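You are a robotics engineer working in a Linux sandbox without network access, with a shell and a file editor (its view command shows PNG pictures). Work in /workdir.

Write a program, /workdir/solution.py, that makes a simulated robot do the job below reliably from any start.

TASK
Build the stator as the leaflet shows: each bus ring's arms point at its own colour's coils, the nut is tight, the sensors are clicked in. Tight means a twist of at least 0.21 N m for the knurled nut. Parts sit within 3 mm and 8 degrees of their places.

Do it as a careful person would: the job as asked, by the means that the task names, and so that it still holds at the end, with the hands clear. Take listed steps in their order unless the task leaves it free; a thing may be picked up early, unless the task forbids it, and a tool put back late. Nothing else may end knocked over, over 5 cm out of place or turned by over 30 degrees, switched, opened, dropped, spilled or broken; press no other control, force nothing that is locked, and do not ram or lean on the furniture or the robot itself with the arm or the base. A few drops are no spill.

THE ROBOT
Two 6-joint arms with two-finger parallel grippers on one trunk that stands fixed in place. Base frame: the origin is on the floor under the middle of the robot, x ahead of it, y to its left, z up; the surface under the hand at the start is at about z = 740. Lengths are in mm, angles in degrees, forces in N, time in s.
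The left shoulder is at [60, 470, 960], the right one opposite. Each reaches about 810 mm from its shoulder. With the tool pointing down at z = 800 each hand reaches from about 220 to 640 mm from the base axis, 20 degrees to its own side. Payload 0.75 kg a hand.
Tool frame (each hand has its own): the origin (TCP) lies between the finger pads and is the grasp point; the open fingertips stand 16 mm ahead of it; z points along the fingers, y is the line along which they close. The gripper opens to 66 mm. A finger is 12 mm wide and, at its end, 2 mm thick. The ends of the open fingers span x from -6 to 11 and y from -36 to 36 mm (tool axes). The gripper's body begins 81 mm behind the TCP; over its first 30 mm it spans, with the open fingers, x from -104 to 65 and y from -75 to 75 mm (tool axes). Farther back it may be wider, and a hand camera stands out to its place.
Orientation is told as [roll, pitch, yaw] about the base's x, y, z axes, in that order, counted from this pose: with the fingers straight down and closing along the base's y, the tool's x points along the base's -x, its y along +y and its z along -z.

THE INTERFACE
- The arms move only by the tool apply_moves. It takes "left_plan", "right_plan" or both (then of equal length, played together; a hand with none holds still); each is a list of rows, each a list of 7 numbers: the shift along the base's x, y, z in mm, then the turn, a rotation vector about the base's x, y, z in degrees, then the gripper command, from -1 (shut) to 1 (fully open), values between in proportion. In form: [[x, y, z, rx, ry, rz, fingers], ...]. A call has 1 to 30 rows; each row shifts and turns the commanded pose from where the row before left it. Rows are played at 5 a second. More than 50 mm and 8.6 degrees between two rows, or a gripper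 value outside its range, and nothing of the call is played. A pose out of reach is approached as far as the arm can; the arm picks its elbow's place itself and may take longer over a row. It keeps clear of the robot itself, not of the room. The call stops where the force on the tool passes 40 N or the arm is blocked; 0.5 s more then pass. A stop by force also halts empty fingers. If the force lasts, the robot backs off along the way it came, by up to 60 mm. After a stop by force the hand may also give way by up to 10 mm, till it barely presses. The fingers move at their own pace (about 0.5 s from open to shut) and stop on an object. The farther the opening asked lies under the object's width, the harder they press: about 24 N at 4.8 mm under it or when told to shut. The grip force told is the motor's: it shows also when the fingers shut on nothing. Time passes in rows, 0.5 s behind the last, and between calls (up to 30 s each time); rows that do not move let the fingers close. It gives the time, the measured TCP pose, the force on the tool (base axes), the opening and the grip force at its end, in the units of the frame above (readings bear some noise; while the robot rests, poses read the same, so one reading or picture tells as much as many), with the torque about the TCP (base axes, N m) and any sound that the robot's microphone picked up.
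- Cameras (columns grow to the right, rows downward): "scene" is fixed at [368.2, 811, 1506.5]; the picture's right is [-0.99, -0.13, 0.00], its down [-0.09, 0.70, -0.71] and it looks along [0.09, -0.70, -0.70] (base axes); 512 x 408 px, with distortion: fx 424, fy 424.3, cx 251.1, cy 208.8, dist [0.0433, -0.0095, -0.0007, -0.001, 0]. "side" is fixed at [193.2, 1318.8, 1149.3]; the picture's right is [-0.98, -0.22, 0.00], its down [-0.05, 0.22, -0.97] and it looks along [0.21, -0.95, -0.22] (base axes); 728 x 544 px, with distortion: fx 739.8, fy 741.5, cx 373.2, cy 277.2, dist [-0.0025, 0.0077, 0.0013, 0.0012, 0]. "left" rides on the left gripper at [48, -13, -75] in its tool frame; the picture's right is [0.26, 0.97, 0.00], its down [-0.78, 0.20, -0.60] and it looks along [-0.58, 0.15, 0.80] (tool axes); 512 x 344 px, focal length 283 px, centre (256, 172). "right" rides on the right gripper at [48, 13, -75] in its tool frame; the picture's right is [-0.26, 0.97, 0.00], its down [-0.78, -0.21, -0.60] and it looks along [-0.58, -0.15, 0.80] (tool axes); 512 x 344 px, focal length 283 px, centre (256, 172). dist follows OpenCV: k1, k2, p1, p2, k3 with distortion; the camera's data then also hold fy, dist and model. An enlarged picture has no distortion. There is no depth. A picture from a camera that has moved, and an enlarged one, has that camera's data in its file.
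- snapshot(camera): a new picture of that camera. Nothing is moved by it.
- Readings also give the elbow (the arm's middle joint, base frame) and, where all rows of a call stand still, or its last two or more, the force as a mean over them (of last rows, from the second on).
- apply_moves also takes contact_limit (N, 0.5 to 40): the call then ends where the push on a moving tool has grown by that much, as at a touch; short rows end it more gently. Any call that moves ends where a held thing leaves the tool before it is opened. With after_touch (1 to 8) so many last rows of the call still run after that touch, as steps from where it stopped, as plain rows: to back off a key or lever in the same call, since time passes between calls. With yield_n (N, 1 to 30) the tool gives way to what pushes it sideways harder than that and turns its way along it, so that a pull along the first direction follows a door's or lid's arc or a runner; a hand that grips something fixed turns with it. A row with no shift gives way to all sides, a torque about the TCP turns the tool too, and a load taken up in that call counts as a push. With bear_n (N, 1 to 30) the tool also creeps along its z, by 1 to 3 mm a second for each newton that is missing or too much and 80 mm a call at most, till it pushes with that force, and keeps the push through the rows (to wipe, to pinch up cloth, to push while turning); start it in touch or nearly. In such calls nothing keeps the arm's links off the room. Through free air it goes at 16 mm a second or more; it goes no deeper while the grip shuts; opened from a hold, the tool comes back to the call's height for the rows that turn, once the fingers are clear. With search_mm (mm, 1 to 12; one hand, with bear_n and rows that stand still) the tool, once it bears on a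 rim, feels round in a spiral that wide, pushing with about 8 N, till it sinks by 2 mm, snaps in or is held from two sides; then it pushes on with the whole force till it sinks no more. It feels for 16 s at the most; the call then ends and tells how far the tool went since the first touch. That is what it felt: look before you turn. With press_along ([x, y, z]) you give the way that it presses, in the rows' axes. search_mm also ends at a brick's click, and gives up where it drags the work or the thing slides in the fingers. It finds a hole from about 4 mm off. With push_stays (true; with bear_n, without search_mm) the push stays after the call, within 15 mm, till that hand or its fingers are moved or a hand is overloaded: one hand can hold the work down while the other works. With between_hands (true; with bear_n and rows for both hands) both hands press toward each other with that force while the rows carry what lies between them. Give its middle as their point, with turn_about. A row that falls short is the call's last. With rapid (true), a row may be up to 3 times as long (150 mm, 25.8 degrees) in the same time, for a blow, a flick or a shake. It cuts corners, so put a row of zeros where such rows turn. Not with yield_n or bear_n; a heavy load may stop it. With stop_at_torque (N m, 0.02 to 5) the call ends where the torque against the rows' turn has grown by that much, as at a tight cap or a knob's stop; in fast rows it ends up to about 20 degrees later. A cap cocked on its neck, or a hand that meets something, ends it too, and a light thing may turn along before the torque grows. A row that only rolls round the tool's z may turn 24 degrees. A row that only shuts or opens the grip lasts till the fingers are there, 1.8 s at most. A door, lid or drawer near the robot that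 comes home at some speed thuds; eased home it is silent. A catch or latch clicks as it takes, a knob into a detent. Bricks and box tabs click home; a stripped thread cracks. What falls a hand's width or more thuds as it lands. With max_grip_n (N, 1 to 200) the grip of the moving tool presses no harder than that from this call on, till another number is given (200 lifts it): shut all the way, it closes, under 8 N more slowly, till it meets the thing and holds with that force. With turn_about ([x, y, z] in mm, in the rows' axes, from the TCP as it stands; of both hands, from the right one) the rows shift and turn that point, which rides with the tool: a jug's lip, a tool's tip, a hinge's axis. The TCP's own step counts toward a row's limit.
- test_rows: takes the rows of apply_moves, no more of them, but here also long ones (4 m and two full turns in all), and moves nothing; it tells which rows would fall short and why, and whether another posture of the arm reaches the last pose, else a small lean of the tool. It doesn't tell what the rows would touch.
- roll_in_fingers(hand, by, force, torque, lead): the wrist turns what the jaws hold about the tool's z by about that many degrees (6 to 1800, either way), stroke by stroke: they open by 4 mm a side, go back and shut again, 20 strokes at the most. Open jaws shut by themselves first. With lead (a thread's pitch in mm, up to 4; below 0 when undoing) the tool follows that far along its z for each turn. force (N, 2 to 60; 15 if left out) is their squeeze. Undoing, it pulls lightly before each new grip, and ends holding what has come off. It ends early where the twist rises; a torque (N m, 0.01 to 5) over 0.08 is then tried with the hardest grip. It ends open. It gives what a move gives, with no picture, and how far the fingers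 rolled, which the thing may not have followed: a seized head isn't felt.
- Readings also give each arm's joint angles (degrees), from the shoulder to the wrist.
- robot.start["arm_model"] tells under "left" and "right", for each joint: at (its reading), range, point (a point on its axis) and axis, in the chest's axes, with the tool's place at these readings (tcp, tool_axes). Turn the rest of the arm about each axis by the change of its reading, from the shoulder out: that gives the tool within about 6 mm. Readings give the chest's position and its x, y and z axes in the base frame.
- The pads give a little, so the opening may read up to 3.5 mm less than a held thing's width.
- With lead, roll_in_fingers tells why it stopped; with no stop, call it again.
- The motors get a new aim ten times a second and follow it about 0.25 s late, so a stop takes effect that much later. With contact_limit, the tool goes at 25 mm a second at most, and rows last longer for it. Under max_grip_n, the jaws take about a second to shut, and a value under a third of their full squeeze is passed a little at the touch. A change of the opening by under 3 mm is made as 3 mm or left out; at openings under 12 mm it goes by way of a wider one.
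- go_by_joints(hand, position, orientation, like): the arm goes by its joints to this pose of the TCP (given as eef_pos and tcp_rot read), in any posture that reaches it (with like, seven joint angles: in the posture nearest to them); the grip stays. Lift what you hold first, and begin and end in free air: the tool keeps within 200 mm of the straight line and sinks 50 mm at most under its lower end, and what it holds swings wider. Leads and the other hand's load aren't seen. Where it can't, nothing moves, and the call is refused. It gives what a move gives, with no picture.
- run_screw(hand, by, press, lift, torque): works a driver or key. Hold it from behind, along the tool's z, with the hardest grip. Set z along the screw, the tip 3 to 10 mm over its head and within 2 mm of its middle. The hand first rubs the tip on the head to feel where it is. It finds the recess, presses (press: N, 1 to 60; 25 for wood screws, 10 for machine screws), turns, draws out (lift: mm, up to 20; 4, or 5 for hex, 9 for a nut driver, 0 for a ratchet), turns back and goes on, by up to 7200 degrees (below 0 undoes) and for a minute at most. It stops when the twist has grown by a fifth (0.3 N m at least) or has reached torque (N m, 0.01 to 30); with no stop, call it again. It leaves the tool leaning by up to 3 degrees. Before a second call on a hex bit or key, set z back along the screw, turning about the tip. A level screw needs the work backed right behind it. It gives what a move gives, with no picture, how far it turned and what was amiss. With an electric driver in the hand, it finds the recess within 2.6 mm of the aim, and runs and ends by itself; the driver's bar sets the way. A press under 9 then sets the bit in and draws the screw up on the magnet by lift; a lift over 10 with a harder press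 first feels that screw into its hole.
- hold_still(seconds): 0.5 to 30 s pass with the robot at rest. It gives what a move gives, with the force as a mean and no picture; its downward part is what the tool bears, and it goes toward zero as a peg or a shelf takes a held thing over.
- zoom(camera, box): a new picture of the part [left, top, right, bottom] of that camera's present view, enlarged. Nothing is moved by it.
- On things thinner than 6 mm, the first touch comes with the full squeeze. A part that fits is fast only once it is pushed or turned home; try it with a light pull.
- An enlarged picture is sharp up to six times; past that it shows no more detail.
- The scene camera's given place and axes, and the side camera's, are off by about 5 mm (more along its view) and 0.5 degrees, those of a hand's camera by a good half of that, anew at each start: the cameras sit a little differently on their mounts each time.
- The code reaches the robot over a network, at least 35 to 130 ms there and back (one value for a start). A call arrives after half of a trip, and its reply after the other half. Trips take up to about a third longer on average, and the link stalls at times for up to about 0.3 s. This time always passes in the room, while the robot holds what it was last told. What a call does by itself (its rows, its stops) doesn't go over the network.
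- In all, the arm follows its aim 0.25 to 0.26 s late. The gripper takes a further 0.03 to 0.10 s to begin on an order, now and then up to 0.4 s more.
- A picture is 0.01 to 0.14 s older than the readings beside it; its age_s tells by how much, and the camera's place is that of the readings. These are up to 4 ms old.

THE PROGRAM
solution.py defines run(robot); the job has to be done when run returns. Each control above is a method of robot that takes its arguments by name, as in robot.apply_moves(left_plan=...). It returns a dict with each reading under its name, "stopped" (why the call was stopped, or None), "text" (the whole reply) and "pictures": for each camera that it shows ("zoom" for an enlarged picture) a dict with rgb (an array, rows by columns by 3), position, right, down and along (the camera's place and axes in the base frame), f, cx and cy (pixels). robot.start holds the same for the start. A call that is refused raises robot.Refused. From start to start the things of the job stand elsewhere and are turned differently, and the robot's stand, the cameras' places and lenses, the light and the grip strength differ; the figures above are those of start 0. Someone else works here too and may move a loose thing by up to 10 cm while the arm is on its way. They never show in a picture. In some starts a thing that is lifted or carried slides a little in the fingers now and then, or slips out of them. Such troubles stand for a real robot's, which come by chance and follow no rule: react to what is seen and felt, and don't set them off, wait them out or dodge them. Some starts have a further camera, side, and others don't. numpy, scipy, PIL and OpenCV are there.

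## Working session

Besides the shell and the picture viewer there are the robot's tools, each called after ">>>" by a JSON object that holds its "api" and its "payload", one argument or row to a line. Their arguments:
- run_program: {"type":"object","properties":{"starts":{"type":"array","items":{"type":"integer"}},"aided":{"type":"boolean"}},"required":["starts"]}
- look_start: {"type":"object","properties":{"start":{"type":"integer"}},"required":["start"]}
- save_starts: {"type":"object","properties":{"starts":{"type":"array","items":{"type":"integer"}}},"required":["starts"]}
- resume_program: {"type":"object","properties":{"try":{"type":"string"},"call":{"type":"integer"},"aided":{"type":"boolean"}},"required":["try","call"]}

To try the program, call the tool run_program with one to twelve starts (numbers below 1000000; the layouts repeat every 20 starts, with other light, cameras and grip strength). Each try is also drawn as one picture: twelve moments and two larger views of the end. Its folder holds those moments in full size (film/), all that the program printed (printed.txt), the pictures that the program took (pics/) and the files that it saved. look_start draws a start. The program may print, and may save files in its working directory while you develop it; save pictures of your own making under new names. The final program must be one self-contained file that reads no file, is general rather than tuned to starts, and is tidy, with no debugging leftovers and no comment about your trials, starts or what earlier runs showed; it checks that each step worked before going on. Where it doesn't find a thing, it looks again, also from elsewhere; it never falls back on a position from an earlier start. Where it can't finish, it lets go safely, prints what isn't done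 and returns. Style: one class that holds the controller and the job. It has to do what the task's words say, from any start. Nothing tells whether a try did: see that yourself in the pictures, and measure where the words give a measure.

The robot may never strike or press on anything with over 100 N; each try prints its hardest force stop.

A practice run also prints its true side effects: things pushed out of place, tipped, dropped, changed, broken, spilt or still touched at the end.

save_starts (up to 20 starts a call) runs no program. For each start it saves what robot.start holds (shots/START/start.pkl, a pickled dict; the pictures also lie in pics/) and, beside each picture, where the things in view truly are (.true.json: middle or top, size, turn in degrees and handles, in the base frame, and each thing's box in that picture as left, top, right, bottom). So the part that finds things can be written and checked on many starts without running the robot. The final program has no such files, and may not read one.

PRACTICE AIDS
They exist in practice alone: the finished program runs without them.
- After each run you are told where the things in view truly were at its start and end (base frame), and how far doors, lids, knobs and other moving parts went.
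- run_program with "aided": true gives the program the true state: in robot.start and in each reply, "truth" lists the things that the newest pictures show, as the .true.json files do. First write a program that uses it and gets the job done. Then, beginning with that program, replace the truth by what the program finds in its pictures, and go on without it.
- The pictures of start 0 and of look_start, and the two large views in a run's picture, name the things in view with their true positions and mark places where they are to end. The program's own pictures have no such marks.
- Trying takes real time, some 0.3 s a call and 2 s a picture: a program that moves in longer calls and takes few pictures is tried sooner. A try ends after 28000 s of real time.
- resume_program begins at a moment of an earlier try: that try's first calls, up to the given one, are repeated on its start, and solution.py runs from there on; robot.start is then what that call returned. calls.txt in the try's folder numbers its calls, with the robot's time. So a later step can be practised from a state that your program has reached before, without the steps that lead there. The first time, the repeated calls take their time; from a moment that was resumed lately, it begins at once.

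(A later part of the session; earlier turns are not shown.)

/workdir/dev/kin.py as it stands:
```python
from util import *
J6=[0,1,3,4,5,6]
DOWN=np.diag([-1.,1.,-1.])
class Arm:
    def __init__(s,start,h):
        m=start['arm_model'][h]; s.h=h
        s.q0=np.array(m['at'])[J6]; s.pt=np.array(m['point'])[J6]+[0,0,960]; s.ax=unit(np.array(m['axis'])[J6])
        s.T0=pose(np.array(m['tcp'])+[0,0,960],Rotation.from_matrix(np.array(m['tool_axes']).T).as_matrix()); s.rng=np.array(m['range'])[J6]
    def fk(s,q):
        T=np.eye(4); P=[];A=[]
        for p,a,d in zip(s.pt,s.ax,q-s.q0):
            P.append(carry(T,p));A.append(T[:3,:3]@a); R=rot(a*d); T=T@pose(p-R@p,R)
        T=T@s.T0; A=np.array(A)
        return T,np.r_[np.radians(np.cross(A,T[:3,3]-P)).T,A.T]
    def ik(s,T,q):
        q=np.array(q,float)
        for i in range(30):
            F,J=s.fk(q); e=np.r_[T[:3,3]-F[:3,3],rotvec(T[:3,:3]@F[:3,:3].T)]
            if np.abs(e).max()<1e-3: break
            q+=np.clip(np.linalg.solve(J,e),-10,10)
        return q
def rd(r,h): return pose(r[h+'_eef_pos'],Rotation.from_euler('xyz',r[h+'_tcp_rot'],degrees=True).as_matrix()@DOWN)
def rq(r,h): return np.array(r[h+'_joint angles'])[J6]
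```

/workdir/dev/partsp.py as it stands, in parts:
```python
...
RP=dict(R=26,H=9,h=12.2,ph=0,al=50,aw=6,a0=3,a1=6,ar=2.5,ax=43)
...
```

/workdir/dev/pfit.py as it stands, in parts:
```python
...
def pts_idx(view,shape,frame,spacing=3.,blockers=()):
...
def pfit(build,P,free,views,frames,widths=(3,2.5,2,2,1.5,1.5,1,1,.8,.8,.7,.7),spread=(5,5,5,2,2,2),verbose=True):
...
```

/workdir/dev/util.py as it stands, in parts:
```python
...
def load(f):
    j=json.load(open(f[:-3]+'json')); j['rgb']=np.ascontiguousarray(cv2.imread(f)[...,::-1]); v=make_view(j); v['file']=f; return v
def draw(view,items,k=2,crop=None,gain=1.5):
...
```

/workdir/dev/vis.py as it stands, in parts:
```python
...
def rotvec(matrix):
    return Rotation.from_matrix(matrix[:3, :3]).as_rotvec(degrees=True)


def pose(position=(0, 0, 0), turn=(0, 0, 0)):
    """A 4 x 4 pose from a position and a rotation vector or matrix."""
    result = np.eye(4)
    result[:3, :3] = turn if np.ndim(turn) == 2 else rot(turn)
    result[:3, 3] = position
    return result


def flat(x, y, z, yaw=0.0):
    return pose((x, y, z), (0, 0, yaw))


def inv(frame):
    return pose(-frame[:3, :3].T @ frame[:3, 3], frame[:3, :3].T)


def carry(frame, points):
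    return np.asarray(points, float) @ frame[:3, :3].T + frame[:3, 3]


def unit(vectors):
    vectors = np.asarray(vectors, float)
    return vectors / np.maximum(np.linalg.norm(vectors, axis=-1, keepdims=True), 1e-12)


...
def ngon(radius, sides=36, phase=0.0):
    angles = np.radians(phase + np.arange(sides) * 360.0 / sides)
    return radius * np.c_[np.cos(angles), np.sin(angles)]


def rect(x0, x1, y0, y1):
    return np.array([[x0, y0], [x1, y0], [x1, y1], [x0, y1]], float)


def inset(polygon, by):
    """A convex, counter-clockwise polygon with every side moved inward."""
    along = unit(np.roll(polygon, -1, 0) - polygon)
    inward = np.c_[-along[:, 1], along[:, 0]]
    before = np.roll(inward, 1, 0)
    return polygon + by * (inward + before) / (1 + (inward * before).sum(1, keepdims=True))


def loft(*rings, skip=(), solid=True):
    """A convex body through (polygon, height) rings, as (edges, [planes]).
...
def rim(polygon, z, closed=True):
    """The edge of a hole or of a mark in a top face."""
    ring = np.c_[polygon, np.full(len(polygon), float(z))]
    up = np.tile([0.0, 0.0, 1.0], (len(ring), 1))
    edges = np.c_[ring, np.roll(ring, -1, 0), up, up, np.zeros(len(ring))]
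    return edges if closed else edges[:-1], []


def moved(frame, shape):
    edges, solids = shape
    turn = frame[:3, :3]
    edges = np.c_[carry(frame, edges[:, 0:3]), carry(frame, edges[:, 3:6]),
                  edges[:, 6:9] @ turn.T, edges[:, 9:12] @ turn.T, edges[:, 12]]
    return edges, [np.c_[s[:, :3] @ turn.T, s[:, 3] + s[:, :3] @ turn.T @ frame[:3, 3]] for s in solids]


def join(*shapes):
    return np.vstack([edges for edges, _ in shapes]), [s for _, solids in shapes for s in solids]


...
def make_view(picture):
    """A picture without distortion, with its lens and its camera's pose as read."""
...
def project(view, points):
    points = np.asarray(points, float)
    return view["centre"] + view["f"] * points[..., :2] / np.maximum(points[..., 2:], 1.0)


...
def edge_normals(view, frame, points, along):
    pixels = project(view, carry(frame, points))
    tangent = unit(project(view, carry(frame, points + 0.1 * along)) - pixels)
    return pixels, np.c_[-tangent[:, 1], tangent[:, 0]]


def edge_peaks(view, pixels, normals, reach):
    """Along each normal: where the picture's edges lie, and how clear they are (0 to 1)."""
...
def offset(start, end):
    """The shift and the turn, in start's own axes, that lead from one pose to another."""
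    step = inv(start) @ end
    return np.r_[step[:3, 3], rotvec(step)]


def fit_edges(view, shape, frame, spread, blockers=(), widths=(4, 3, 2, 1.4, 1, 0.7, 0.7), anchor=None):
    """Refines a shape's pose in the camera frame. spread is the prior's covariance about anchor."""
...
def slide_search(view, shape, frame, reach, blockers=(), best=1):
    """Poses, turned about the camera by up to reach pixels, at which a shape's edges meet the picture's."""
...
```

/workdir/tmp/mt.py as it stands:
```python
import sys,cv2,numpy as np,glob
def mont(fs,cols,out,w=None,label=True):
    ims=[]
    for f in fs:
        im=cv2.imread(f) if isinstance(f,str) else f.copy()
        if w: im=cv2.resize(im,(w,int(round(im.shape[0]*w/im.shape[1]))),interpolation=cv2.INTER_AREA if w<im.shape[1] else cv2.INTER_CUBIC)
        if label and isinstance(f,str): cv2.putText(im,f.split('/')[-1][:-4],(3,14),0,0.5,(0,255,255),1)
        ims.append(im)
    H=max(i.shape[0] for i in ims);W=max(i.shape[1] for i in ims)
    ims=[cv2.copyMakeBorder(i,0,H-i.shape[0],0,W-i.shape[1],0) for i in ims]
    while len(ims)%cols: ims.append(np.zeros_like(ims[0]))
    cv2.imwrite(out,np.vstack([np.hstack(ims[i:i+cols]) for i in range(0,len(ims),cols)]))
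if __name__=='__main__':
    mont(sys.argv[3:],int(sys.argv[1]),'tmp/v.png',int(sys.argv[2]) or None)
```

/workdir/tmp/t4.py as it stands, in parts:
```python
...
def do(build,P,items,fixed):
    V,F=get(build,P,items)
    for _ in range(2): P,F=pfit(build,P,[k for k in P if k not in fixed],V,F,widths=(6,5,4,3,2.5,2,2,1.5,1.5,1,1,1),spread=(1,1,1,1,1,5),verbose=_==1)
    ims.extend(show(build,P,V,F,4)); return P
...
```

View /workdir/tmp/v.png

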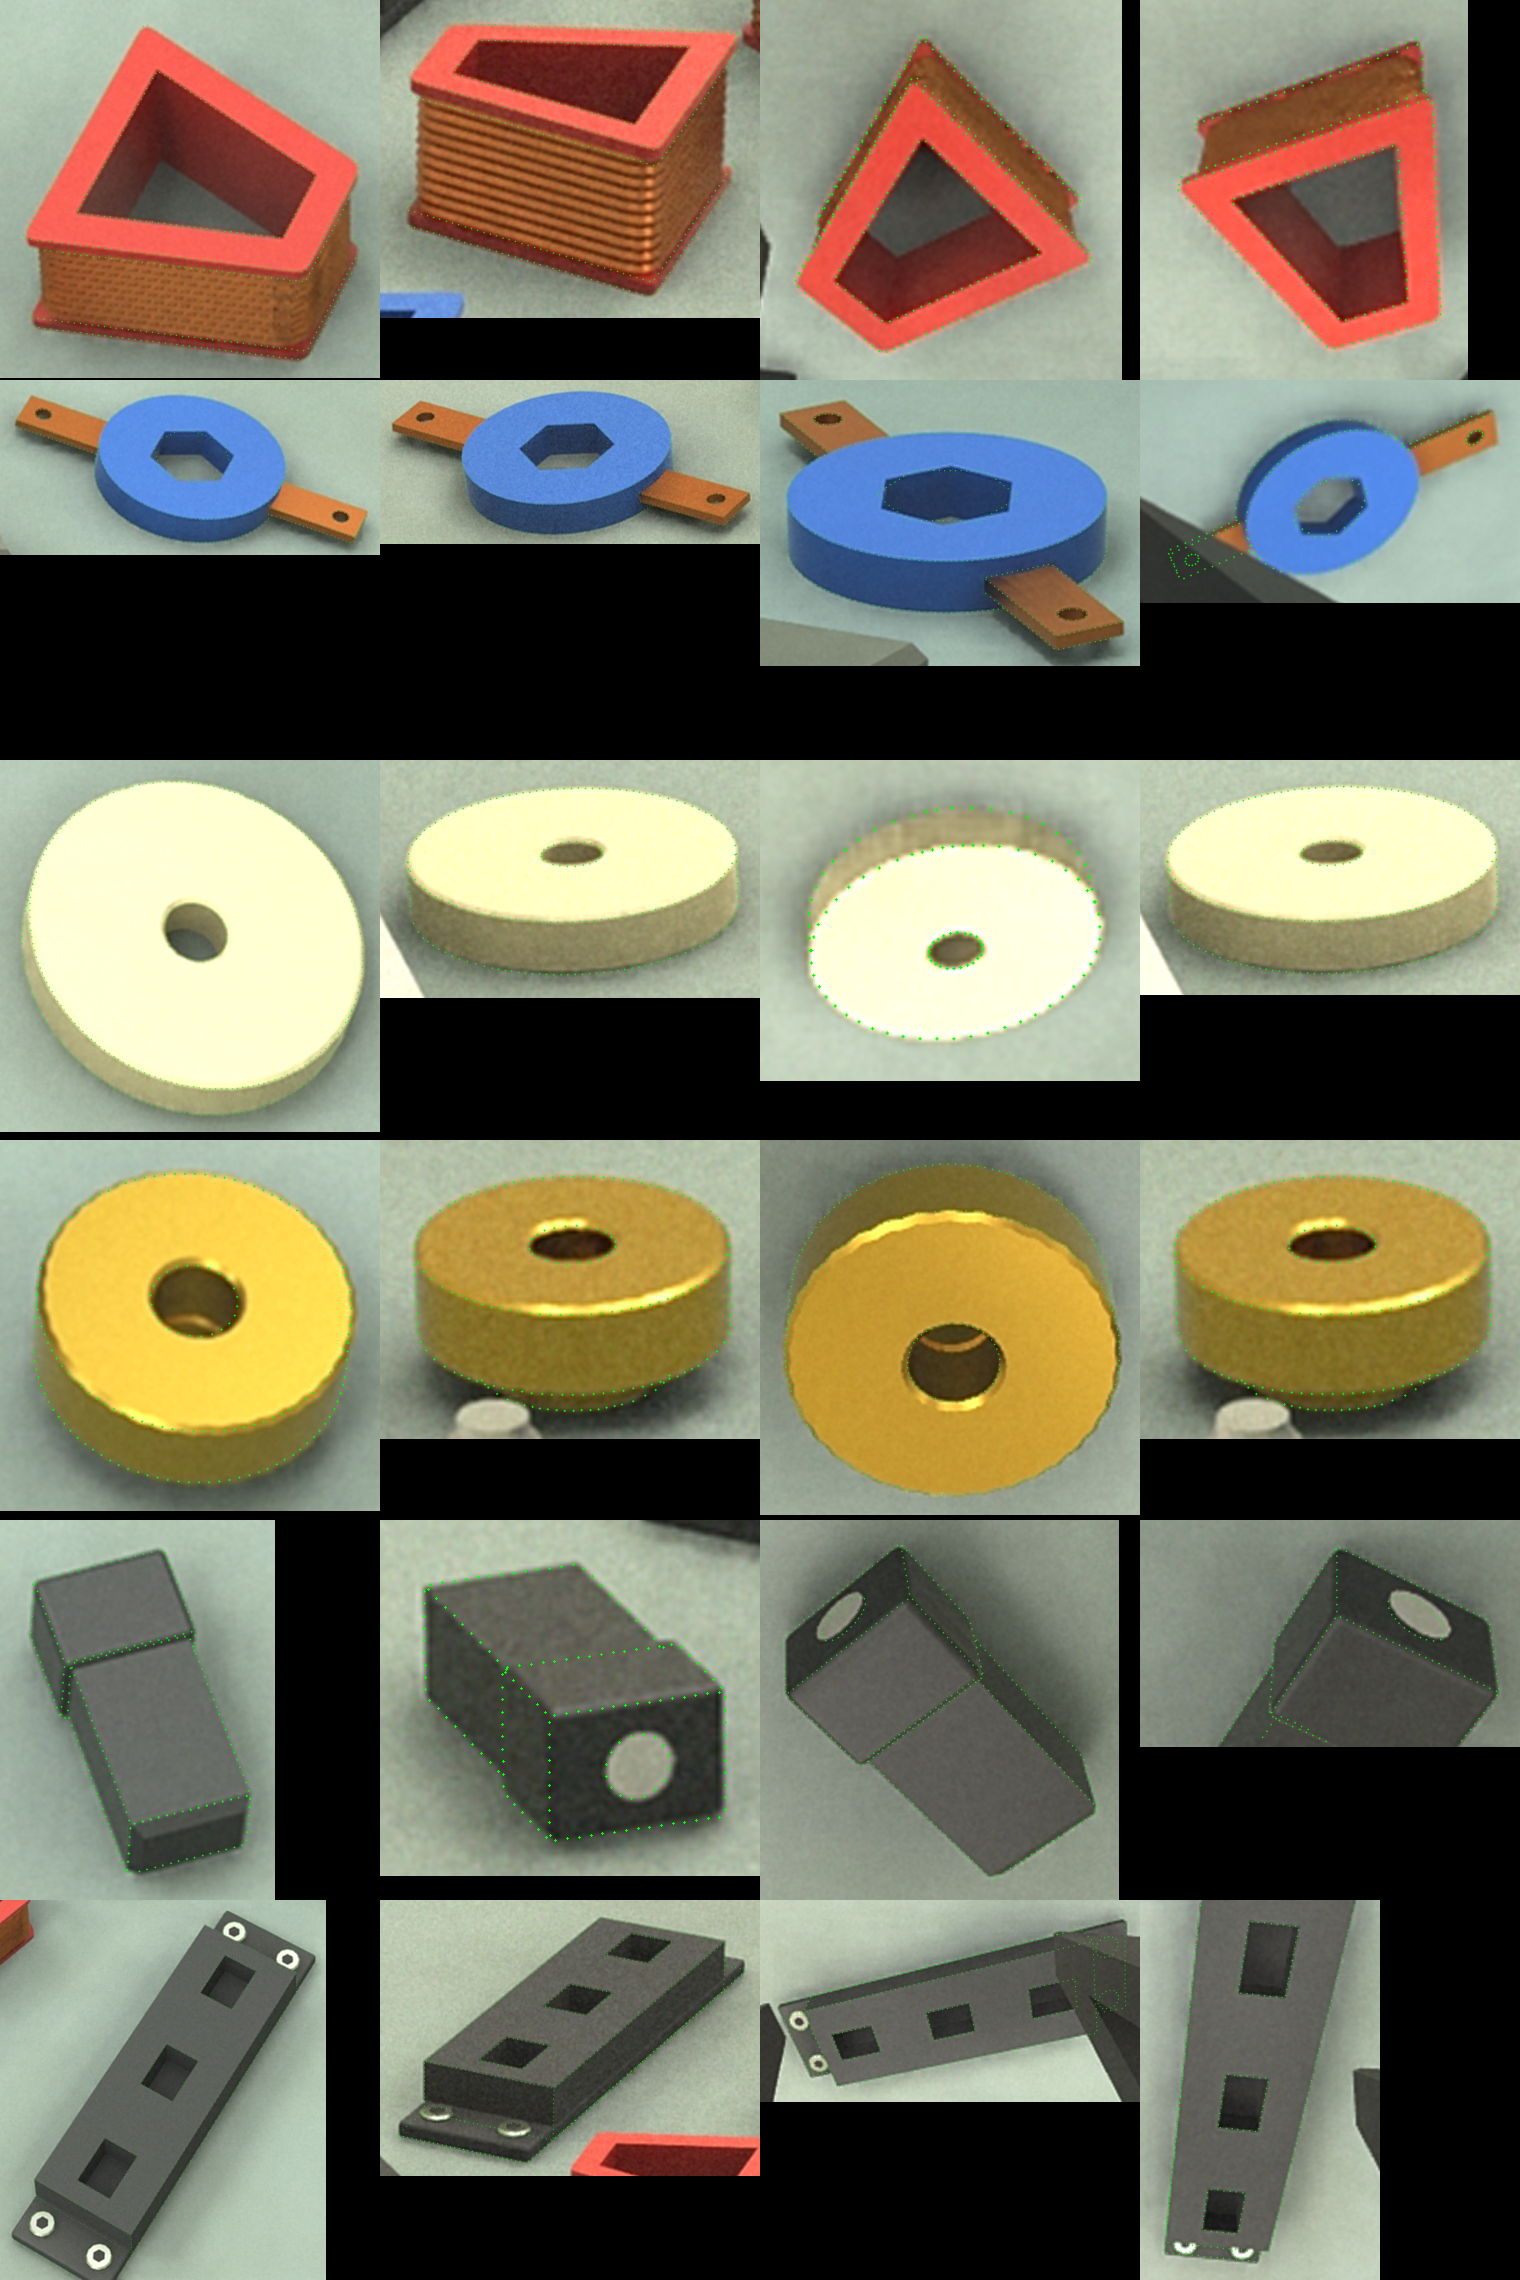

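```bash
cd /workdir; python3 - <<'E'
import re
s=open('tmp/t4.py').read()
s=s[:s.index('do(coil')]+'''
RP['ph']=30
do(ring,RP,[(f,[flat(581,182,740,1)]) for f in('013_zoom','014_zoom')]+[('runs/006_start1/pics/'+f+'.png',[flat(566,302,740,94)]) for f in ('003_zoom','019_left','006_zoom')],('R','ph'))
'''
open('tmp/t5.py','w').write(s)
E
python3 tmp/t5.py; python3 - <<'E'
import sys; sys.path.insert(0,'/workdir/dev')
from util import *
P='/workdir/runs/007_start12/pics/'
ims=[np.clip(cv2.imread(P+f'{n:03d}_right.png')*2.2,0,255).astype(np.uint8) for n in (67,69,71,74,76,78,80,83)]
mont([ims[i] for i in (0,2,3,4,5,7)],3,'/workdir/tmp/v.png')
E
```

```text
013_zoom 0.79; 014_zoom 0.72; 003_zoom.png 0.75; 019_left.png 0.67; 006_zoom.png 0.72; 
{'R': 26.0, 'H': 9.0, 'h': 11.84, 'ph': 30.0, 'al': 49.93, 'aw': 6.03, 'a0': 3.24, 'a1': 5.65, 'ar': 2.32, 'ax': 43.94}
match [0.89 0.86 0.87 0.72 0.82]
```

View /workdir/tmp/v.png

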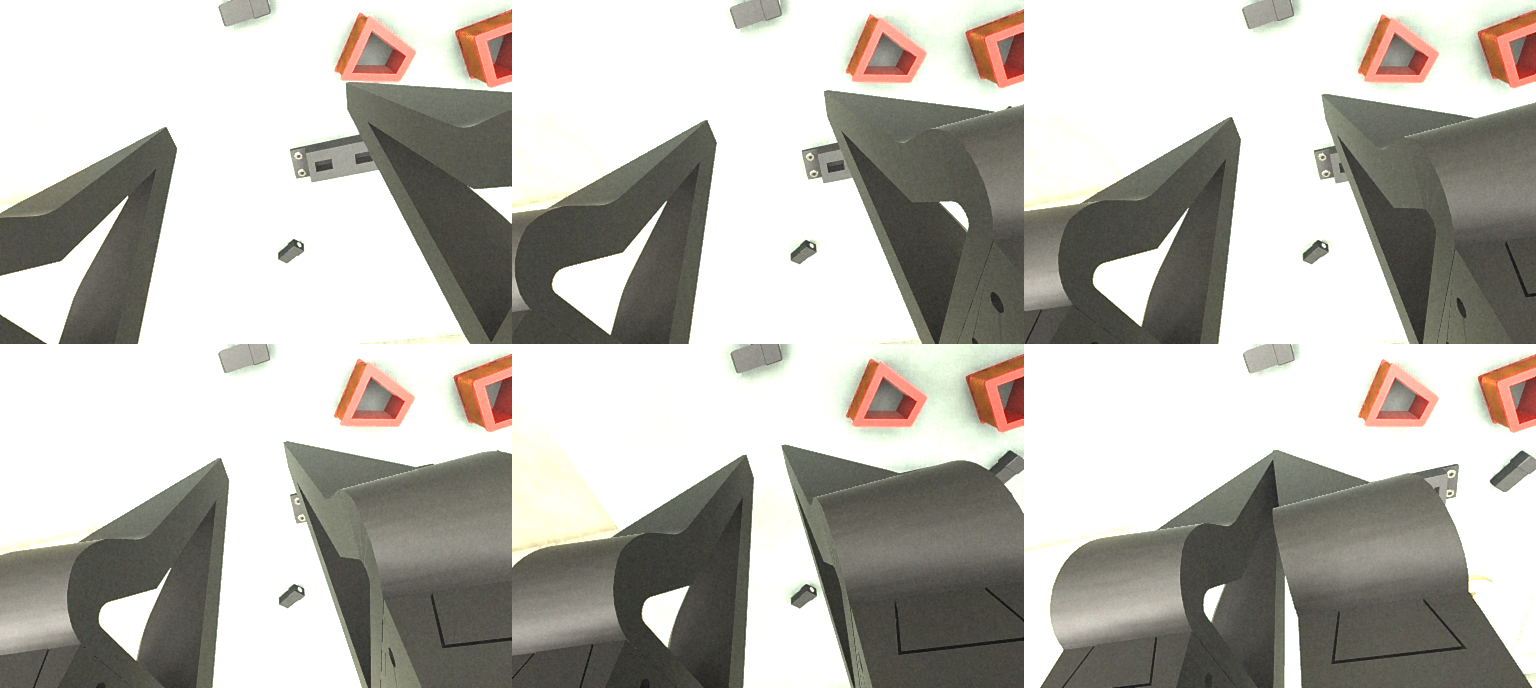

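```bash
cd /workdir; cat > tmp/t6.py <<'E'
import sys; sys.path.insert(0,'dev')
from kin import *
from pfit import *
st=pickle.load(open('shots/12/start.pkl','rb'))
for h in('left','right'):
    M=[inv(rd(s,h))@make_view(s['pictures'][h])['pose'] for s in [pickle.load(open(f'shots/{i}/start.pkl','rb')) for i in range(20)]]
    print(h,np.mean([m[:3,3] for m in M],0),np.std([m[:3,3] for m in M],0),np.mean([rotvec(m) for m in M],0),np.std([rotvec(m) for m in M],0))
Mt=pose(np.mean([m[:3,3] for m in M],0),np.mean([rotvec(m) for m in M],0))
v=make_view(st['pictures']['right'])
def tri(obs):
    A=[];b=[]
    for side,o,u,w in obs:
        d=Mt[:3,:3]@unit([u-255.5,w-171.5,282.7]); Pm=np.eye(3)-np.outer(d,d); S=np.diag([1,side,1.])
        A.append(Pm@S); b.append(Pm@(Mt[:3,3]-[0,side*o/2,0]))
    x,res=np.linalg.lstsq(np.vstack(A),np.hstack(b),rcond=None)[:2]; return x,res
print('A',tri([(-1,66,165,128),(-1,43,195,121),(-1,33,207,118),(-1,23,219,115),(-1,13,232,112),(1,66,347,83),(1,43,313,91),(1,33,298,94),(1,23,285,98),(1,13,270,102)]))
print('B',tri([(-1,66,177,148),(-1,43,204,143),(-1,33,216,139),(-1,23,228,136),(-1,13,241,134),(1,66,347,108),(1,43,316,116),(1,33,303,118)]))
print('notch',tri([(-1,66,45,213),(-1,43,93,203),(-1,33,116,198),(-1,23,135,197),(1,66,465,128),(1,43,392,143)]))
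print('cyl near top',tri([(-1,43,35,208),(-1,33,75,203),(-1,23,110,195),(-1,13,145,192),(-1,0,190,180),(1,43,425,128),(1,33,382,137),(1,23,338,146),(1,13,303,153),(1,0,252,163)]))
print('cyl far top',tri([(-1,0,61,199),(1,0,395,134),(1,13,455,118),(1,23,498,108)]))
E
python3 tmp/t6.py; python3 - <<'E'
import cv2,numpy as np
P='/workdir/runs/007_start12/pics/'
a=cv2.imread(P+'067_right.png');b=cv2.imread(P+'078_right.png')
f=lambda im,x0,y0:cv2.resize(np.clip(im[y0:y0+100,x0:x0+100]*2.8,0,255).astype(np.uint8),None,fx=4,fy=4,interpolation=cv2.INTER_CUBIC)
cv2.imwrite('/workdir/tmp/v.png',np.hstack([f(a,100,110),f(a,330,70),f(b,200,90)]))
E
```

```text
left [ 48.22 -12.81 -74.41] [0.3  0.38 0.19] [-31.16 -23.99  72.44] [0.06 0.08 0.06]
right [ 48.37  12.61 -74.81] [0.62 0.7  0.13] [-25.69 -33.38 100.78] [0.06 0.1  0.05]
A (array([ 7.3 ,  1.05, 22.73]), array([1.45]))
B (array([-3.11,  1.11, 24.16]), array([1.04]))
notch (array([ 18.93,   7.22, -33.43]), array([1.29]))
cyl near top (array([ 25.85,   6.39, -41.71]), array([19.25]))
cyl far top (array([ 25.99,  26.49, -41.07]), array([1.74]))
```

View /workdir/tmp/v.png

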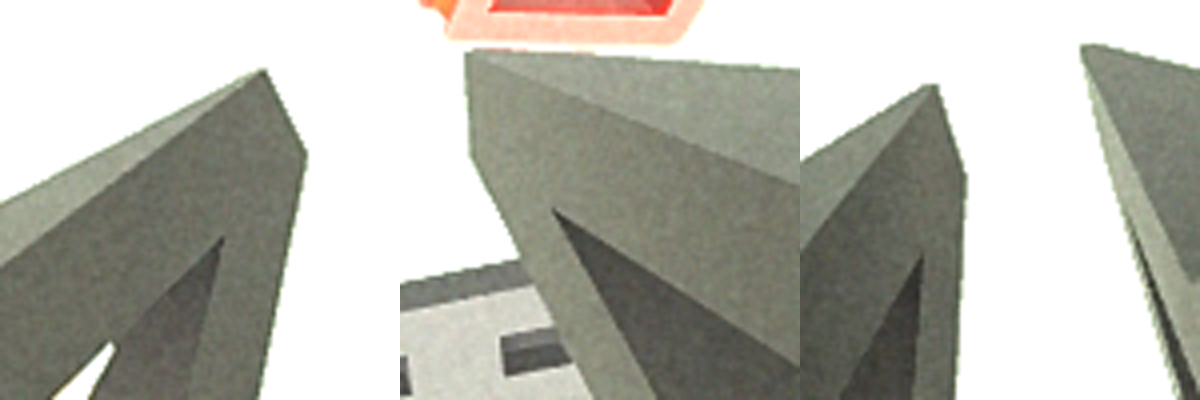

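```bash
cd /workdir; cat > tmp/t7.py <<'E'
import sys; sys.path.insert(0,'dev')
from kin import *
from pfit import *
FP=dict(ax=7.3,az=22.7,bx=-3.1,bz=24.1,ay=1.,by=0.5,ex=19,ey=7.2,dx=-10,dy=0.)
def line(a,b): return np.r_[a,b,1,0,0,1,0,0,0]
def fingers(p,o):
    E=[]
    for s in(-1,1):
        A=np.array([p['ax'],s*(o/2+p['ay']),p['az']]);B=np.array([p['bx'],s*(o/2+p['by']),p['bz']])
        e=np.array([p['ex'],s*(o/2+p['ey']),-33.]);d=np.array([p['dx'],s*(o/2+p['dy']),-33.])
        E+=[line(A,A+(e-A)*.6),line(A*[1,0,1]+B*[0,1,0],B),line(B,B+(d-B)*.5)]
    return np.array(E),[]
MT={'left':pose([48.2,-12.8,-74.6],[-31.16,-23.99,72.44]),'right':pose([48.2,12.8,-74.6],[-25.69,-33.38,100.78])}
V=[];F=[];H=[]
for i in range(20):
    st=pickle.load(open(f'shots/{i}/start.pkl','rb'))
    for h in MT:
        v=make_view(st['pictures'][h]); S=fingers(FP,66); T=inv(MT[h])
        r=max((fit_edges(v,S,t,[3,3,3,.3,.3,.3],widths=(8,6,4,3,2,2,1.4,1,1),anchor=T) for t in slide_search(v,S,T,25,best=3)),key=lambda r:r['match'])
        V.append(v);F.append(r['pose']);H.append(h)
P,F=pfit(lambda p:fingers(p,66),FP,['bx','bz','ex','dx','by'],V,F,spread=(3,3,3,.2,.2,.2))
O=np.array([offset(inv(MT[h]),f) for h,f in zip(H,F)])
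print(O[:,:3].T.round(1)); print('left',O[::2].mean(0),O[::2].std(0),'right',O[1::2].mean(0),O[1::2].std(0))
E
python3 tmp/t7.py
```

```text
{'ax': 7.3, 'az': 22.7, 'bx': -1.87, 'bz': 22.28, 'ay': 1.0, 'by': -1.34, 'ex': 23.63, 'ey': 7.2, 'dx': -13.91, 'dy': 0.0}
match [0.79 0.86 0.86 0.87 0.82 0.81 0.82 0.84 0.84 0.82 0.79 0.87 0.82 0.86 0.37 0.88 0.79 0.85 0.33 0.88 0.87 0.84 0.81 0.43 0.72 0.87 0.82 0.83 0.81 0.9  0.82 0.34 0.78
 0.8  0.83 0.8  0.87 0.82 0.82 0.81]
[[  1.5   1.5   3.2  -0.   -0.4   4.5   5.1   2.    3.3   1.4  -2.3  -0.9   2.3   2.3  -1.3   0.7   3.5   4.9  -4.7   0.7   4.5   3.3   3.4   5.6   1.4   2.6   3.3
    0.4   2.4  -0.6   0.7   0.9   3.4   7.2   4.4   5.5   3.5  -2.2  -0.3   4.1]
 [ -0.9  -0.3  -4.2  -0.5  -0.9   0.4   0.7   1.3  -2.1  -1.2  -1.3   0.2  -3.    1.6   2.2   1.   -1.7   1.8  -4.2   1.6  -1.   -1.4  -1.9   2.    2.3   1.3  -1.
   -1.1  -2.3   3.5  -1.   -1.1  -1.7  -0.2  -2.5  -0.3  -1.3   1.8  -0.5  -1.3]
 [ -6.3 -11.6  -7.   -6.7  -6.2  -7.9 -12.1 -12.4 -10.6 -13.   -8.8  -6.1  -9.6 -12.9   0.7  -8.6 -13.7 -14.   -1.2  -9.6  -7.6  -5.1 -10.6 -13.2  -8.3  -5.7 -10.2
   -8.2 -12.4  -6.9  -8.6 -12.   -8.6 -15.4  -9.5 -13.2  -7.   -7.2 -10.2 -10.1]]
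left [ 1.85 -1.32 -8.39 -0.47 -0.12  0.18] [2.46 1.64 3.36 0.19 0.17 0.11] right [  2.19   0.45 -10.     0.59  -0.07  -0.21] [2.43 1.35 3.1  0.15 0.25 0.19]
```

```bash
cd /workdir; cat > tmp/t8.py <<'E'
exec(open('tmp/t7.py').read().split('V=[];F=[]')[0])
from scipy.optimize import least_squares
D='runs/007_start12/pics/'
seq=[(load(D+f'{n:03d}_right.png'),o) for n,o in zip((67,69,71,74,76,78),(66,53,43,33.1,23,13))]
T=inv(MT['right']); P=dict(FP); keys=['ax','az','bx','bz','by','ex','ey','dx']; P['ay']=0
def fingers(p,o):
    E=[]
    for s in(-1,1):
        A=np.array([p['ax'],s*(o/2+p['by']),p['az']]);B=np.array([p['bx'],s*(o/2+p['by']),p['bz']])
        e=np.array([p['ex'],s*(o/2+p['ey']),-33.]);d=np.array([p['dx'],s*(o/2+p['by']),-33.])
        A2=A+[0,s*1.2,0]
        E+=[line(A2+(e-A2)*.05,A2+(e-A2)*.6),line(A,B),line(B,B+(d-B)*.5)]
    return np.array(E),[]
keys+=['ty']; P['ty']=0;P['by']=0.3
for width in (6,4,3,2,2,1.5,1,1,1,.7,.7):
    obs=[]
    for v,o in seq:
        S=fingers(P,o); Tt=T@pose((0,P['ty'],0)); w,s=pts_idx(v,S,Tt,2.)
        if o<30: k=(w<4)|(w==3); k=w<4; w,s=w[k],s[k]
        p=at(S[0],w,s); px,n=edge_normals(v,Tt,p,unit(S[0][w,3:6]-S[0][w,:3])); pl,cl=edge_peaks(v,px,n,int(3*width)+1)
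        vo=cl*np.exp(-.5*(pl/width)**2); tot=vo.sum(1); obs.append((v,o,w,s,px+n*((vo*pl).sum(1)/(tot+1e-9))[:,None],n,tot/(tot+.25)))
    def res(x):
        Q=dict(P,**dict(zip(keys,x)))
        return np.hstack([((project(v,carry(T@pose((0,Q['ty'],0)),at(fingers(Q,o)[0],w,s)))-t)*n).sum(1)*W for v,o,w,s,t,n,W in obs])
    r=least_squares(res,[P[k] for k in keys],loss='soft_l1',f_scale=.5); P.update(zip(keys,r.x))
print({k:round(float(P[k]),2) for k in keys},np.sqrt(np.mean(r.fun**2)))
O=[]
for i in range(20):
    st=pickle.load(open(f'shots/{i}/start.pkl','rb'))
    for h in MT:
        v=make_view(st['pictures'][h]); S=fingers(P,66); T=inv(MT[h])
        r=max((fit_edges(v,S,t,[5,5,5,.3,.3,.3],widths=(8,6,4,3,2,2,1.4,1,1,1,1),anchor=T) for t in slide_search(v,S,T,25,best=3)),key=lambda r:r['match'])
        tip=np.array([3,0,22.]); O.append(np.r_[carry(MT[h]@r['pose'],tip)-tip,offset(T,r['pose'])[3:],r['match'],r['count']])
O=np.array(O); print(O.T.round(1)); g=O[:,6]>.7
for k in(0,1): print(O[k::2][g[k::2]].mean(0),O[k::2][g[k::2]].std(0))
E
python3 tmp/t8.py
```

```text
{'ax': 8.62, 'az': 21.6, 'bx': -1.79, 'bz': 21.62, 'by': 0.31, 'ex': 19.73, 'ey': 1.78, 'dx': -9.85, 'ty': 0.6} 0.30001144293808046
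[[ -1.2  -1.2   0.7  -2.8  -3.3   1.9   2.6  -0.7   0.6  -1.4  -5.3  -3.9  -0.5  -0.4   3.2  -2.    1.2   2.3  -1.   -2.2   1.9   0.8   0.8   3.8  -1.5  -0.    0.7
   -2.4  -0.5  -3.6  -2.1  -0.5   0.9   4.9   1.9   3.1   0.9  -5.2  -3.2   1.6]
 [ -0.   -1.2  -3.6  -1.5  -0.2  -0.5   1.7   0.5  -1.3  -2.1  -0.6  -0.6  -2.3   0.9  -3.7   0.1  -1.2   1.1  -0.9   0.8  -0.2  -2.3  -1.1   1.4   3.5   0.6  -0.5
   -2.2  -1.5   2.9  -0.1  -1.6  -1.   -1.2  -1.8  -1.3  -0.5   1.    0.2  -2.3]
 [ -0.6  -6.2  -0.9  -1.   -0.4  -2.2  -6.6  -7.   -5.   -7.7  -3.3  -0.5  -4.1  -7.5  -6.6  -2.9  -6.   -8.7  -6.2  -4.2  -1.8   0.8  -5.1  -4.5  -2.5   0.1  -2.
   -2.6  -7.1  -1.3  -3.   -4.5  -2.9 -10.1  -3.8  -7.6  -1.1  -1.6  -4.   -4.5]
 [ -0.6   0.5  -0.3   0.5  -0.4   0.7  -0.6   0.4  -0.6   0.6  -0.4   0.5  -0.4   0.3  -0.2   0.6  -0.    0.6  -0.4   0.5  -0.5   0.5  -0.5   0.3  -0.6   0.3  -0.
    0.7  -0.4   0.3  -0.6   0.5  -0.4   0.8  -0.4   0.7  -0.5   0.4  -0.5   0.6]
 [  0.   -0.    0.1   0.1  -0.   -0.1  -0.    0.    0.    0.    0.1   0.1  -0.    0.    0.    0.    0.    0.   -0.1   0.1  -0.    0.    0.    0.    0.1   0.   -0.1
    0.   -0.1  -0.1   0.   -0.    0.1   0.1   0.1   0.2   0.    0.    0.1   0. ]
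 [  0.4  -0.2   0.2  -0.3   0.2  -0.3   0.3  -0.2   0.3  -0.2   0.1  -0.3   0.2  -0.   -0.   -0.4  -0.3  -0.4   0.1  -0.3   0.3  -0.2   0.2  -0.    0.3  -0.   -0.2
   -0.4   0.3  -0.2   0.4  -0.2   0.2  -0.5   0.2  -0.3   0.2  -0.2   0.2  -0.3]
 [  0.7   0.7   0.7   0.6   0.7   0.6   0.7   0.6   0.6   0.6   0.7   0.6   0.6   0.6   0.7   0.7   0.5   0.6   0.7   0.6   0.7   0.7   0.7   0.7   0.5   0.7   0.5
    0.6   0.6   0.7   0.7   0.7   0.6   0.6   0.6   0.6   0.7   0.7   0.6   0.7]
 [ 64.   70.   66.   64.   64.   67.   70.   72.   69.   73.   68.   64.   68.   72.   72.   66.   71.   74.   70.   68.   67.   63.   69.   69.   66.   64.   65.
   66.   72.   66.   65.   68.   65.   76.   69.   73.   64.   66.   68.   69. ]]
[nan nan nan nan nan nan nan nan] [nan nan nan nan nan nan nan nan]
[ 0.35  0.66 -1.66  0.39  0.01 -0.14  0.71 66.  ] [3.03 2.2  2.17 0.1  0.04 0.09 0.01 2.45]/workdir/tmp/t8.py:35: RuntimeWarning: Mean of empty slice.
  for k in(0,1): print(O[k::2][g[k::2]].mean(0),O[k::2][g[k::2]].std(0))
numpy/_core/_methods.py:136: RuntimeWarning: invalid value encountered in divide
  ret = um.true_divide(
numpy/_core/_methods.py:222: RuntimeWarning: Degrees of freedom <= 0 for slice
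  ret = _var(a, axis=axis, dtype=dtype, out=out, ddof=ddof,
numpy/_core/_methods.py:180: RuntimeWarning: invalid value encountered in divide
  arrmean = um.true_divide(arrmean, div, out=arrmean,
numpy/_core/_methods.py:211: RuntimeWarning: invalid value encountered in divide
  ret = um.true_divide(
```

```bash
cd /workdir; sed -i "s/P\['ty'\]=0;P\['by'\]=0.3/P['ty']=0;P['by']=0.3;P['ex']=19;P['ey']=7.2;P['ay']=1.2;keys+=['ay']/; s/A2=A+\[0,s\*1.2,0\]/A2=A+[0,s*p['ay'],0]/; s/for width in (6,4,3,2,2,1.5,1,1,1,.7,.7)/for width in (2,2,2,1.5,1.5,1,1,1,.7,.7)/" tmp/t8.py; cat >> tmp/t8.py <<'E'
mont([draw(v,[(fingers(P,o),inv(MT['right'])@pose((0,P['ty'],0)),(0,0,255))],k=3,crop=(60,60,500,260),gain=2.2) for v,o in (seq[0],seq[3])],1,'tmp/v.png')
E
python3 tmp/t8.py 2>/dev/null | (head -1; tail -3)
```

```text
{'ax': 8.84, 'az': 21.47, 'bx': -1.73, 'bz': 21.53, 'by': 0.29, 'ex': 18.6, 'ey': 5.81, 'dx': -9.77, 'ty': 0.61, 'ay': -0.83} 0.26929199017947136
```

View /workdir/tmp/v.png

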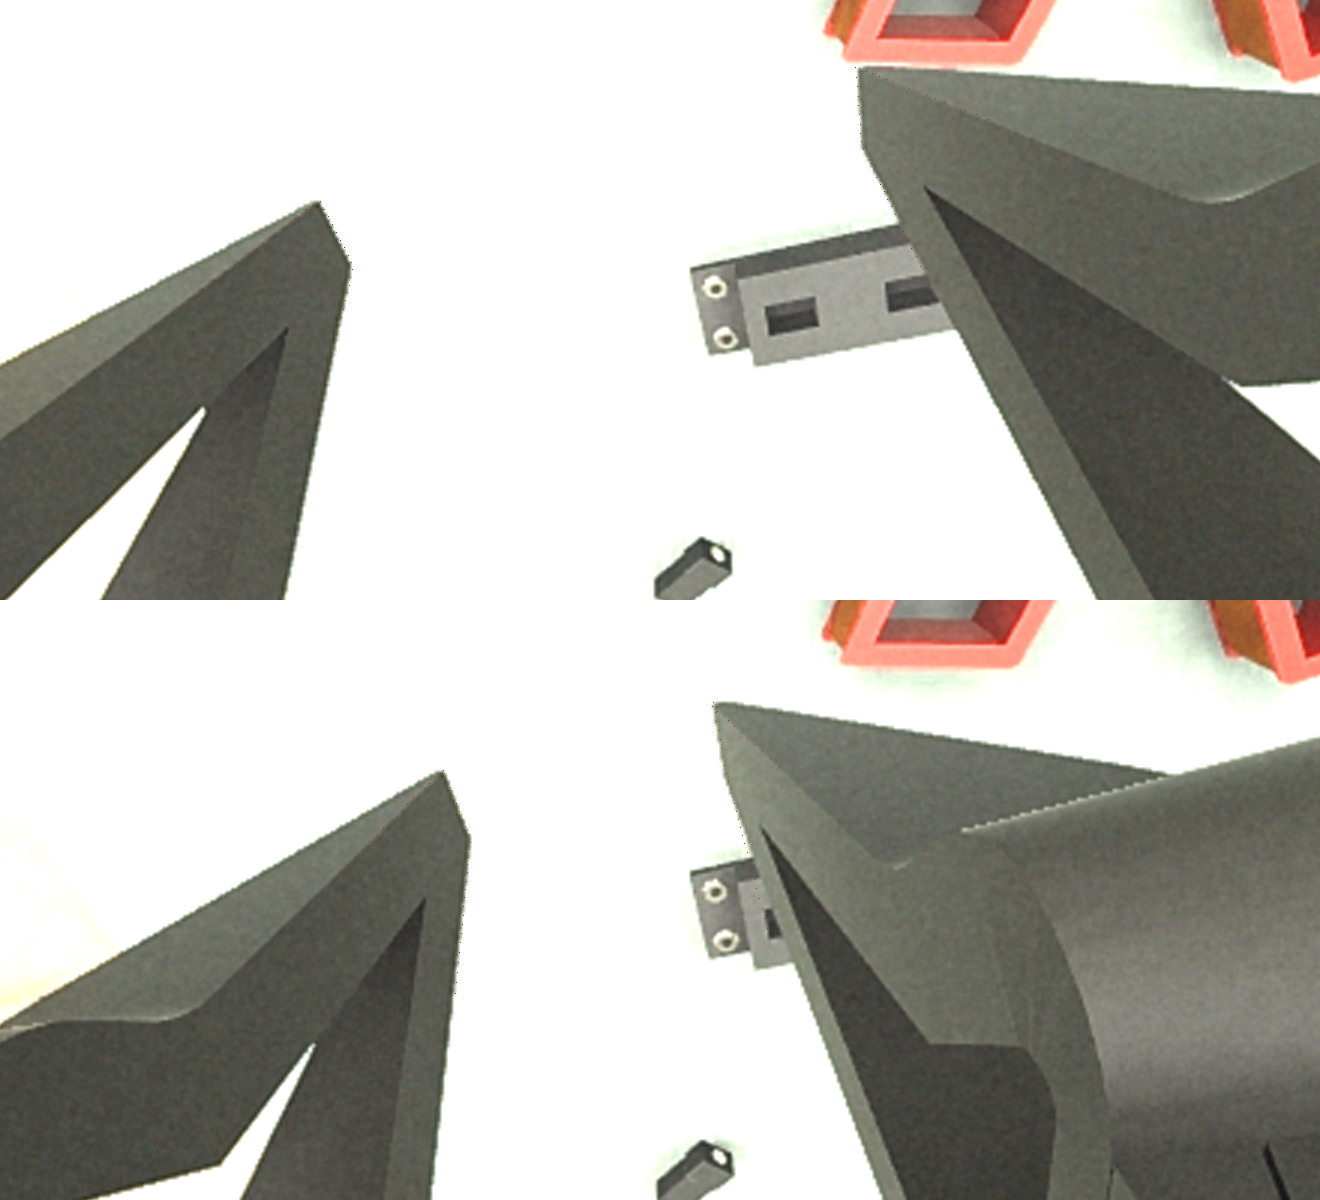

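```bash
cd /workdir; sed -i "s/P\['ex'\]=19;P\['ey'\]=7.2;P\['ay'\]=1.2;/P.update(ex=18.6,ey=19,ay=1.2,ax=8.8,az=21.5,bx=-1.7,bz=21.5,dx=-9.8,ty=.6);/; s/for width in (2,2,2,1.5/for width in (4,3,3,2,2,1.5/" tmp/t8.py; sed -i 's/g=O\[:,6\]>.7/g=O[:,6]>.75/' tmp/t8.py; python3 tmp/t8.py 2>/dev/null > tmp/o.txt; head -1 tmp/o.txt; tail -6 tmp/o.txt
```

```text
{'ax': 8.33, 'az': 22.04, 'bx': -2.03, 'bz': 22.05, 'by': 0.42, 'ex': 20.24, 'ey': 22.26, 'dx': -10.14, 'ty': 0.53, 'ay': 0.45} 0.26875627981121647
 [  0.9   0.9   0.9   0.9   0.9   0.8   0.9   0.9   0.8   0.9   0.9   0.9   0.8   0.9   0.9   0.9   0.9   0.9   0.9   0.9   0.9   0.9   0.9   0.9   0.8   0.9   0.9
    0.9   0.9   0.9   0.9   0.9   0.8   0.9   0.9   0.9   0.9   0.9   0.9   0.9]
 [ 85.   91.   88.   85.   84.   88.   94.   94.   93.   94.   87.   84.   90.   96.   97.   88.   97.   98.   92.   89.   88.   84.   92.   93.   87.   85.   91.
   87.   94.   87.   89.   90.   89.  101.   92.   97.   87.   85.   89.   92. ]]
[-0.14 -0.75 -4.03 -0.46  0.05 -0.01  0.87 90.25] [2.11 1.56 2.23 0.11 0.12 0.13 0.03 3.53]
[-0.37 -0.35 -4.33  0.49  0.08  0.03  0.88 90.4 ] [2.66 1.43 3.11 0.14 0.08 0.2  0.03 4.93]
```

```bash
cd /workdir; cat > dev/models.py <<'E'
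from vis import *  # dev

TABLE = 740.0
DOWN = np.diag([-1.0, 1.0, -1.0])
COIL_RADIUS, DISC_TOP, TOOTH_TOP, BOSS_TOP, HEX_TOP, STUD_TOP = 63.5, 12.0, 40.0, 41.2, 67.7, 96.0
SOCKET_RADIUS, SOCKET_PITCH, SOCKET_TOP = 112.0, 40.0, 22.2


def trapezoid(x0, x1, half0, half1):
    return np.array([[x0, -half0], [x1, -half1], [x1, half1], [x0, half0]], float)


def prism(polygon, z0, z1, **options):
    return loft((polygon, z0), (polygon, z1), **options)


def stator_shape():
    """The back iron, standing on z = 0, with its sensor tab along +x."""
    tooth, post = trapezoid(48.6, 78.35, 6.0, 14.0), ngon(11.55, 6, 30)
    tooth = loft((tooth, DISC_TOP), (tooth, 37.0), (inset(tooth, 1.45), TOOTH_TOP))
    tab = prism(rect(72, 127.8, -59.8, 59.8), 0, 11.0)
    parts = [moved(flat(0, 0, 0, 15 + 30 * k), tooth) for k in range(12)]
    parts += [loft((ngon(92, 72), 2), (ngon(92, 72), 10.1), (ngon(90, 72), DISC_TOP)),
              loft((ngon(15.9), DISC_TOP), (ngon(15.9), 39.0), (ngon(14), BOSS_TOP)),
              loft((post, BOSS_TOP), (post, 64.5), (inset(post, 1.4), HEX_TOP)),
              loft((ngon(3.95, 24), HEX_TOP), (ngon(3.95, 24), STUD_TOP - 1), (ngon(3, 24), STUD_TOP), skip=(0, 1)),
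              (tab[0][np.maximum(tab[0][:, 0], tab[0][:, 3]) > 100], tab[1])]
    socket = join(prism(rect(-8.3, 8.3, -10.3, 10.3), 11.5, SOCKET_TOP), rim(rect(-6.3, 6.3, -8.3, 8.3), SOCKET_TOP))
    return join(*parts, *[moved(flat(SOCKET_RADIUS, k * SOCKET_PITCH, 0), socket) for k in (-1, 0, 1)])


def ring_shape():
    arm = join(prism(rect(25, 50, -6, 6), 3.25, 5.7), rim(ngon(2.3, 12) + [44, 0], 5.7))
    return join(prism(ngon(26, 48), 0, 9), rim(ngon(11.85, 6, 30), 9), arm, moved(flat(0, 0, 0, 180), arm))


def holder_shape():
    pockets = [rim(rect(k - 7.7, k + 7.7, -5.7, 5.7), 13.5) for k in (-36, 0, 36)]
    screws = [rim(ngon(3.7, 16) + [x, y], 4) for x in (-57, 57) for y in (-10, 10)]
    return join(prism(rect(-50, 50, -17, 17), 3, 13.5, skip=(0,)), prism(rect(-64, 64, -17, 17), 0, 3),
                *pockets, *screws)


COIL_OUTLINE, COIL_HOLE = trapezoid(-21, 21, 10.7, 22), trapezoid(-15.4, 15.4, 6.3, 14.55)
SHAPES = {
    "stator": stator_shape(),
    "coil": join(prism(COIL_OUTLINE, 22, 24), prism(COIL_OUTLINE, 0, 2), rim(COIL_HOLE, 24),
                 prism(inset(COIL_OUTLINE, 1), 2, 22, skip=(0, 1))),
    "ring": ring_shape(),
    "washer": join(prism(ngon(24, 48), 0, 8.1), rim(ngon(4.5, 24), 8.1)),
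    "nut": join(prism(ngon(16.05, 48), 5, 14), prism(ngon(10), 0, 5, skip=(1,)), rim(ngon(4.5, 24), 14)),
    "sensor": join(prism(rect(-5, 5, -7, 7), 0, 22), prism(rect(-5.7, 5.7, -7.9, 7.9), 22, 33.9),
                   rim(ngon(2.9, 16), 33.9)),
    "holder": holder_shape(),
}

TIP = pose((2.9, 0, 17.8))
MOUNTS = {"left": inv(TIP) @ pose((48.2, -12.8, -74.6), (-31.16, -23.99, 72.44)),
          "right": inv(TIP) @ pose((48.2, 12.8, -74.6), (-25.69, -33.38, 100.78))}


def finger_outline(opening):
    """The edges of both fingertips that stand against the background, about the middle between the tips."""
    rows = []
    for side in (-1, 1):
        inner = side * (opening / 2 + 0.4)
        near, far = np.array([5.2, inner, 0]), np.array([-5.2, inner, 0])
        outer = near + [0, side * 0.45, 0]
        rows += [np.r_[near, far], np.r_[far, far + [-2.9, 0, -20]],
                 np.r_[outer + [0.4, side * 0.8, -2], outer + [4.3, side * 7.8, -20]]]
    return np.c_[rows, np.tile([1.0, 0, 0, 1, 0, 0, 0], (6, 1))], []


def finger_hulls(opening):
    """Corner points of convex pieces that cover both fingers."""
    blade = [[5.2, 0, 0], [-5.2, 0, 0], [5.2, 0.9, 0], [-5.2, 0.9, 0],
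             [17.2, 0, -55], [-13.4, 0, -55], [17.2, 22.4, -55], [-13.4, 22.4, -55], [-16, 0, -75], [-16, 22, -75]]
    root = [[x, y, z] for x, z in ((15, -55), (22.5, -62), (24, -70), (10, -80), (-14, -78)) for y in (0, 27)]
    return [(np.array(piece) + [0, opening / 2, 0]) * [1, side, 1] for piece in (blade, root) for side in (-1, 1)]


def cover(view, points, margin):
    """Marks as blocked what the convex hull of these camera-frame points covers."""
    hull = cv2.convexHull(np.round(project(view, points).clip(-5000, 5000)).astype(np.int32))
    cv2.fillConvexPoly(view["free"], hull, 0)
    cv2.polylines(view["free"], [hull], True, 0, max(int(2 * margin), 1))
E
cat > tmp/t9.py <<'E'
import sys; sys.path.insert(0,'dev')
from kin import *
from models import *
D='runs/007_start12/pics/'
seq=[(load(D+f'{n:03d}_right.png'),o) for n,o in zip((67,71,74,76,78,83),(66,43,33.1,23,13,0))]
v=seq[0][0]; S=finger_outline(66); T=inv(MOUNTS['right'])
r=max((fit_edges(v,S,t,[5,5,5,.02,.02,.02],widths=(8,6,4,3,2,2,1.4,1,1,1,1),anchor=T) for t in slide_search(v,S,T,25,best=3)),key=lambda r:r['match'])
print(r['match'],offset(T,r['pose']))
ims=[]
for v,o in seq:
    for h in finger_hulls(o): cover(v,carry(r['pose'],h),2)
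    im=np.clip(v['rgb'][...,::-1]*1.8,0,255).astype(np.uint8); im[v['free']==0,2]=200; ims.append(im)
mont(ims,3,'tmp/v.png')
E
python3 tmp/t9.py
```

```text
0.9218036577931942 [ 0.34  0.58  3.95 -0.    0.    0.  ]
```

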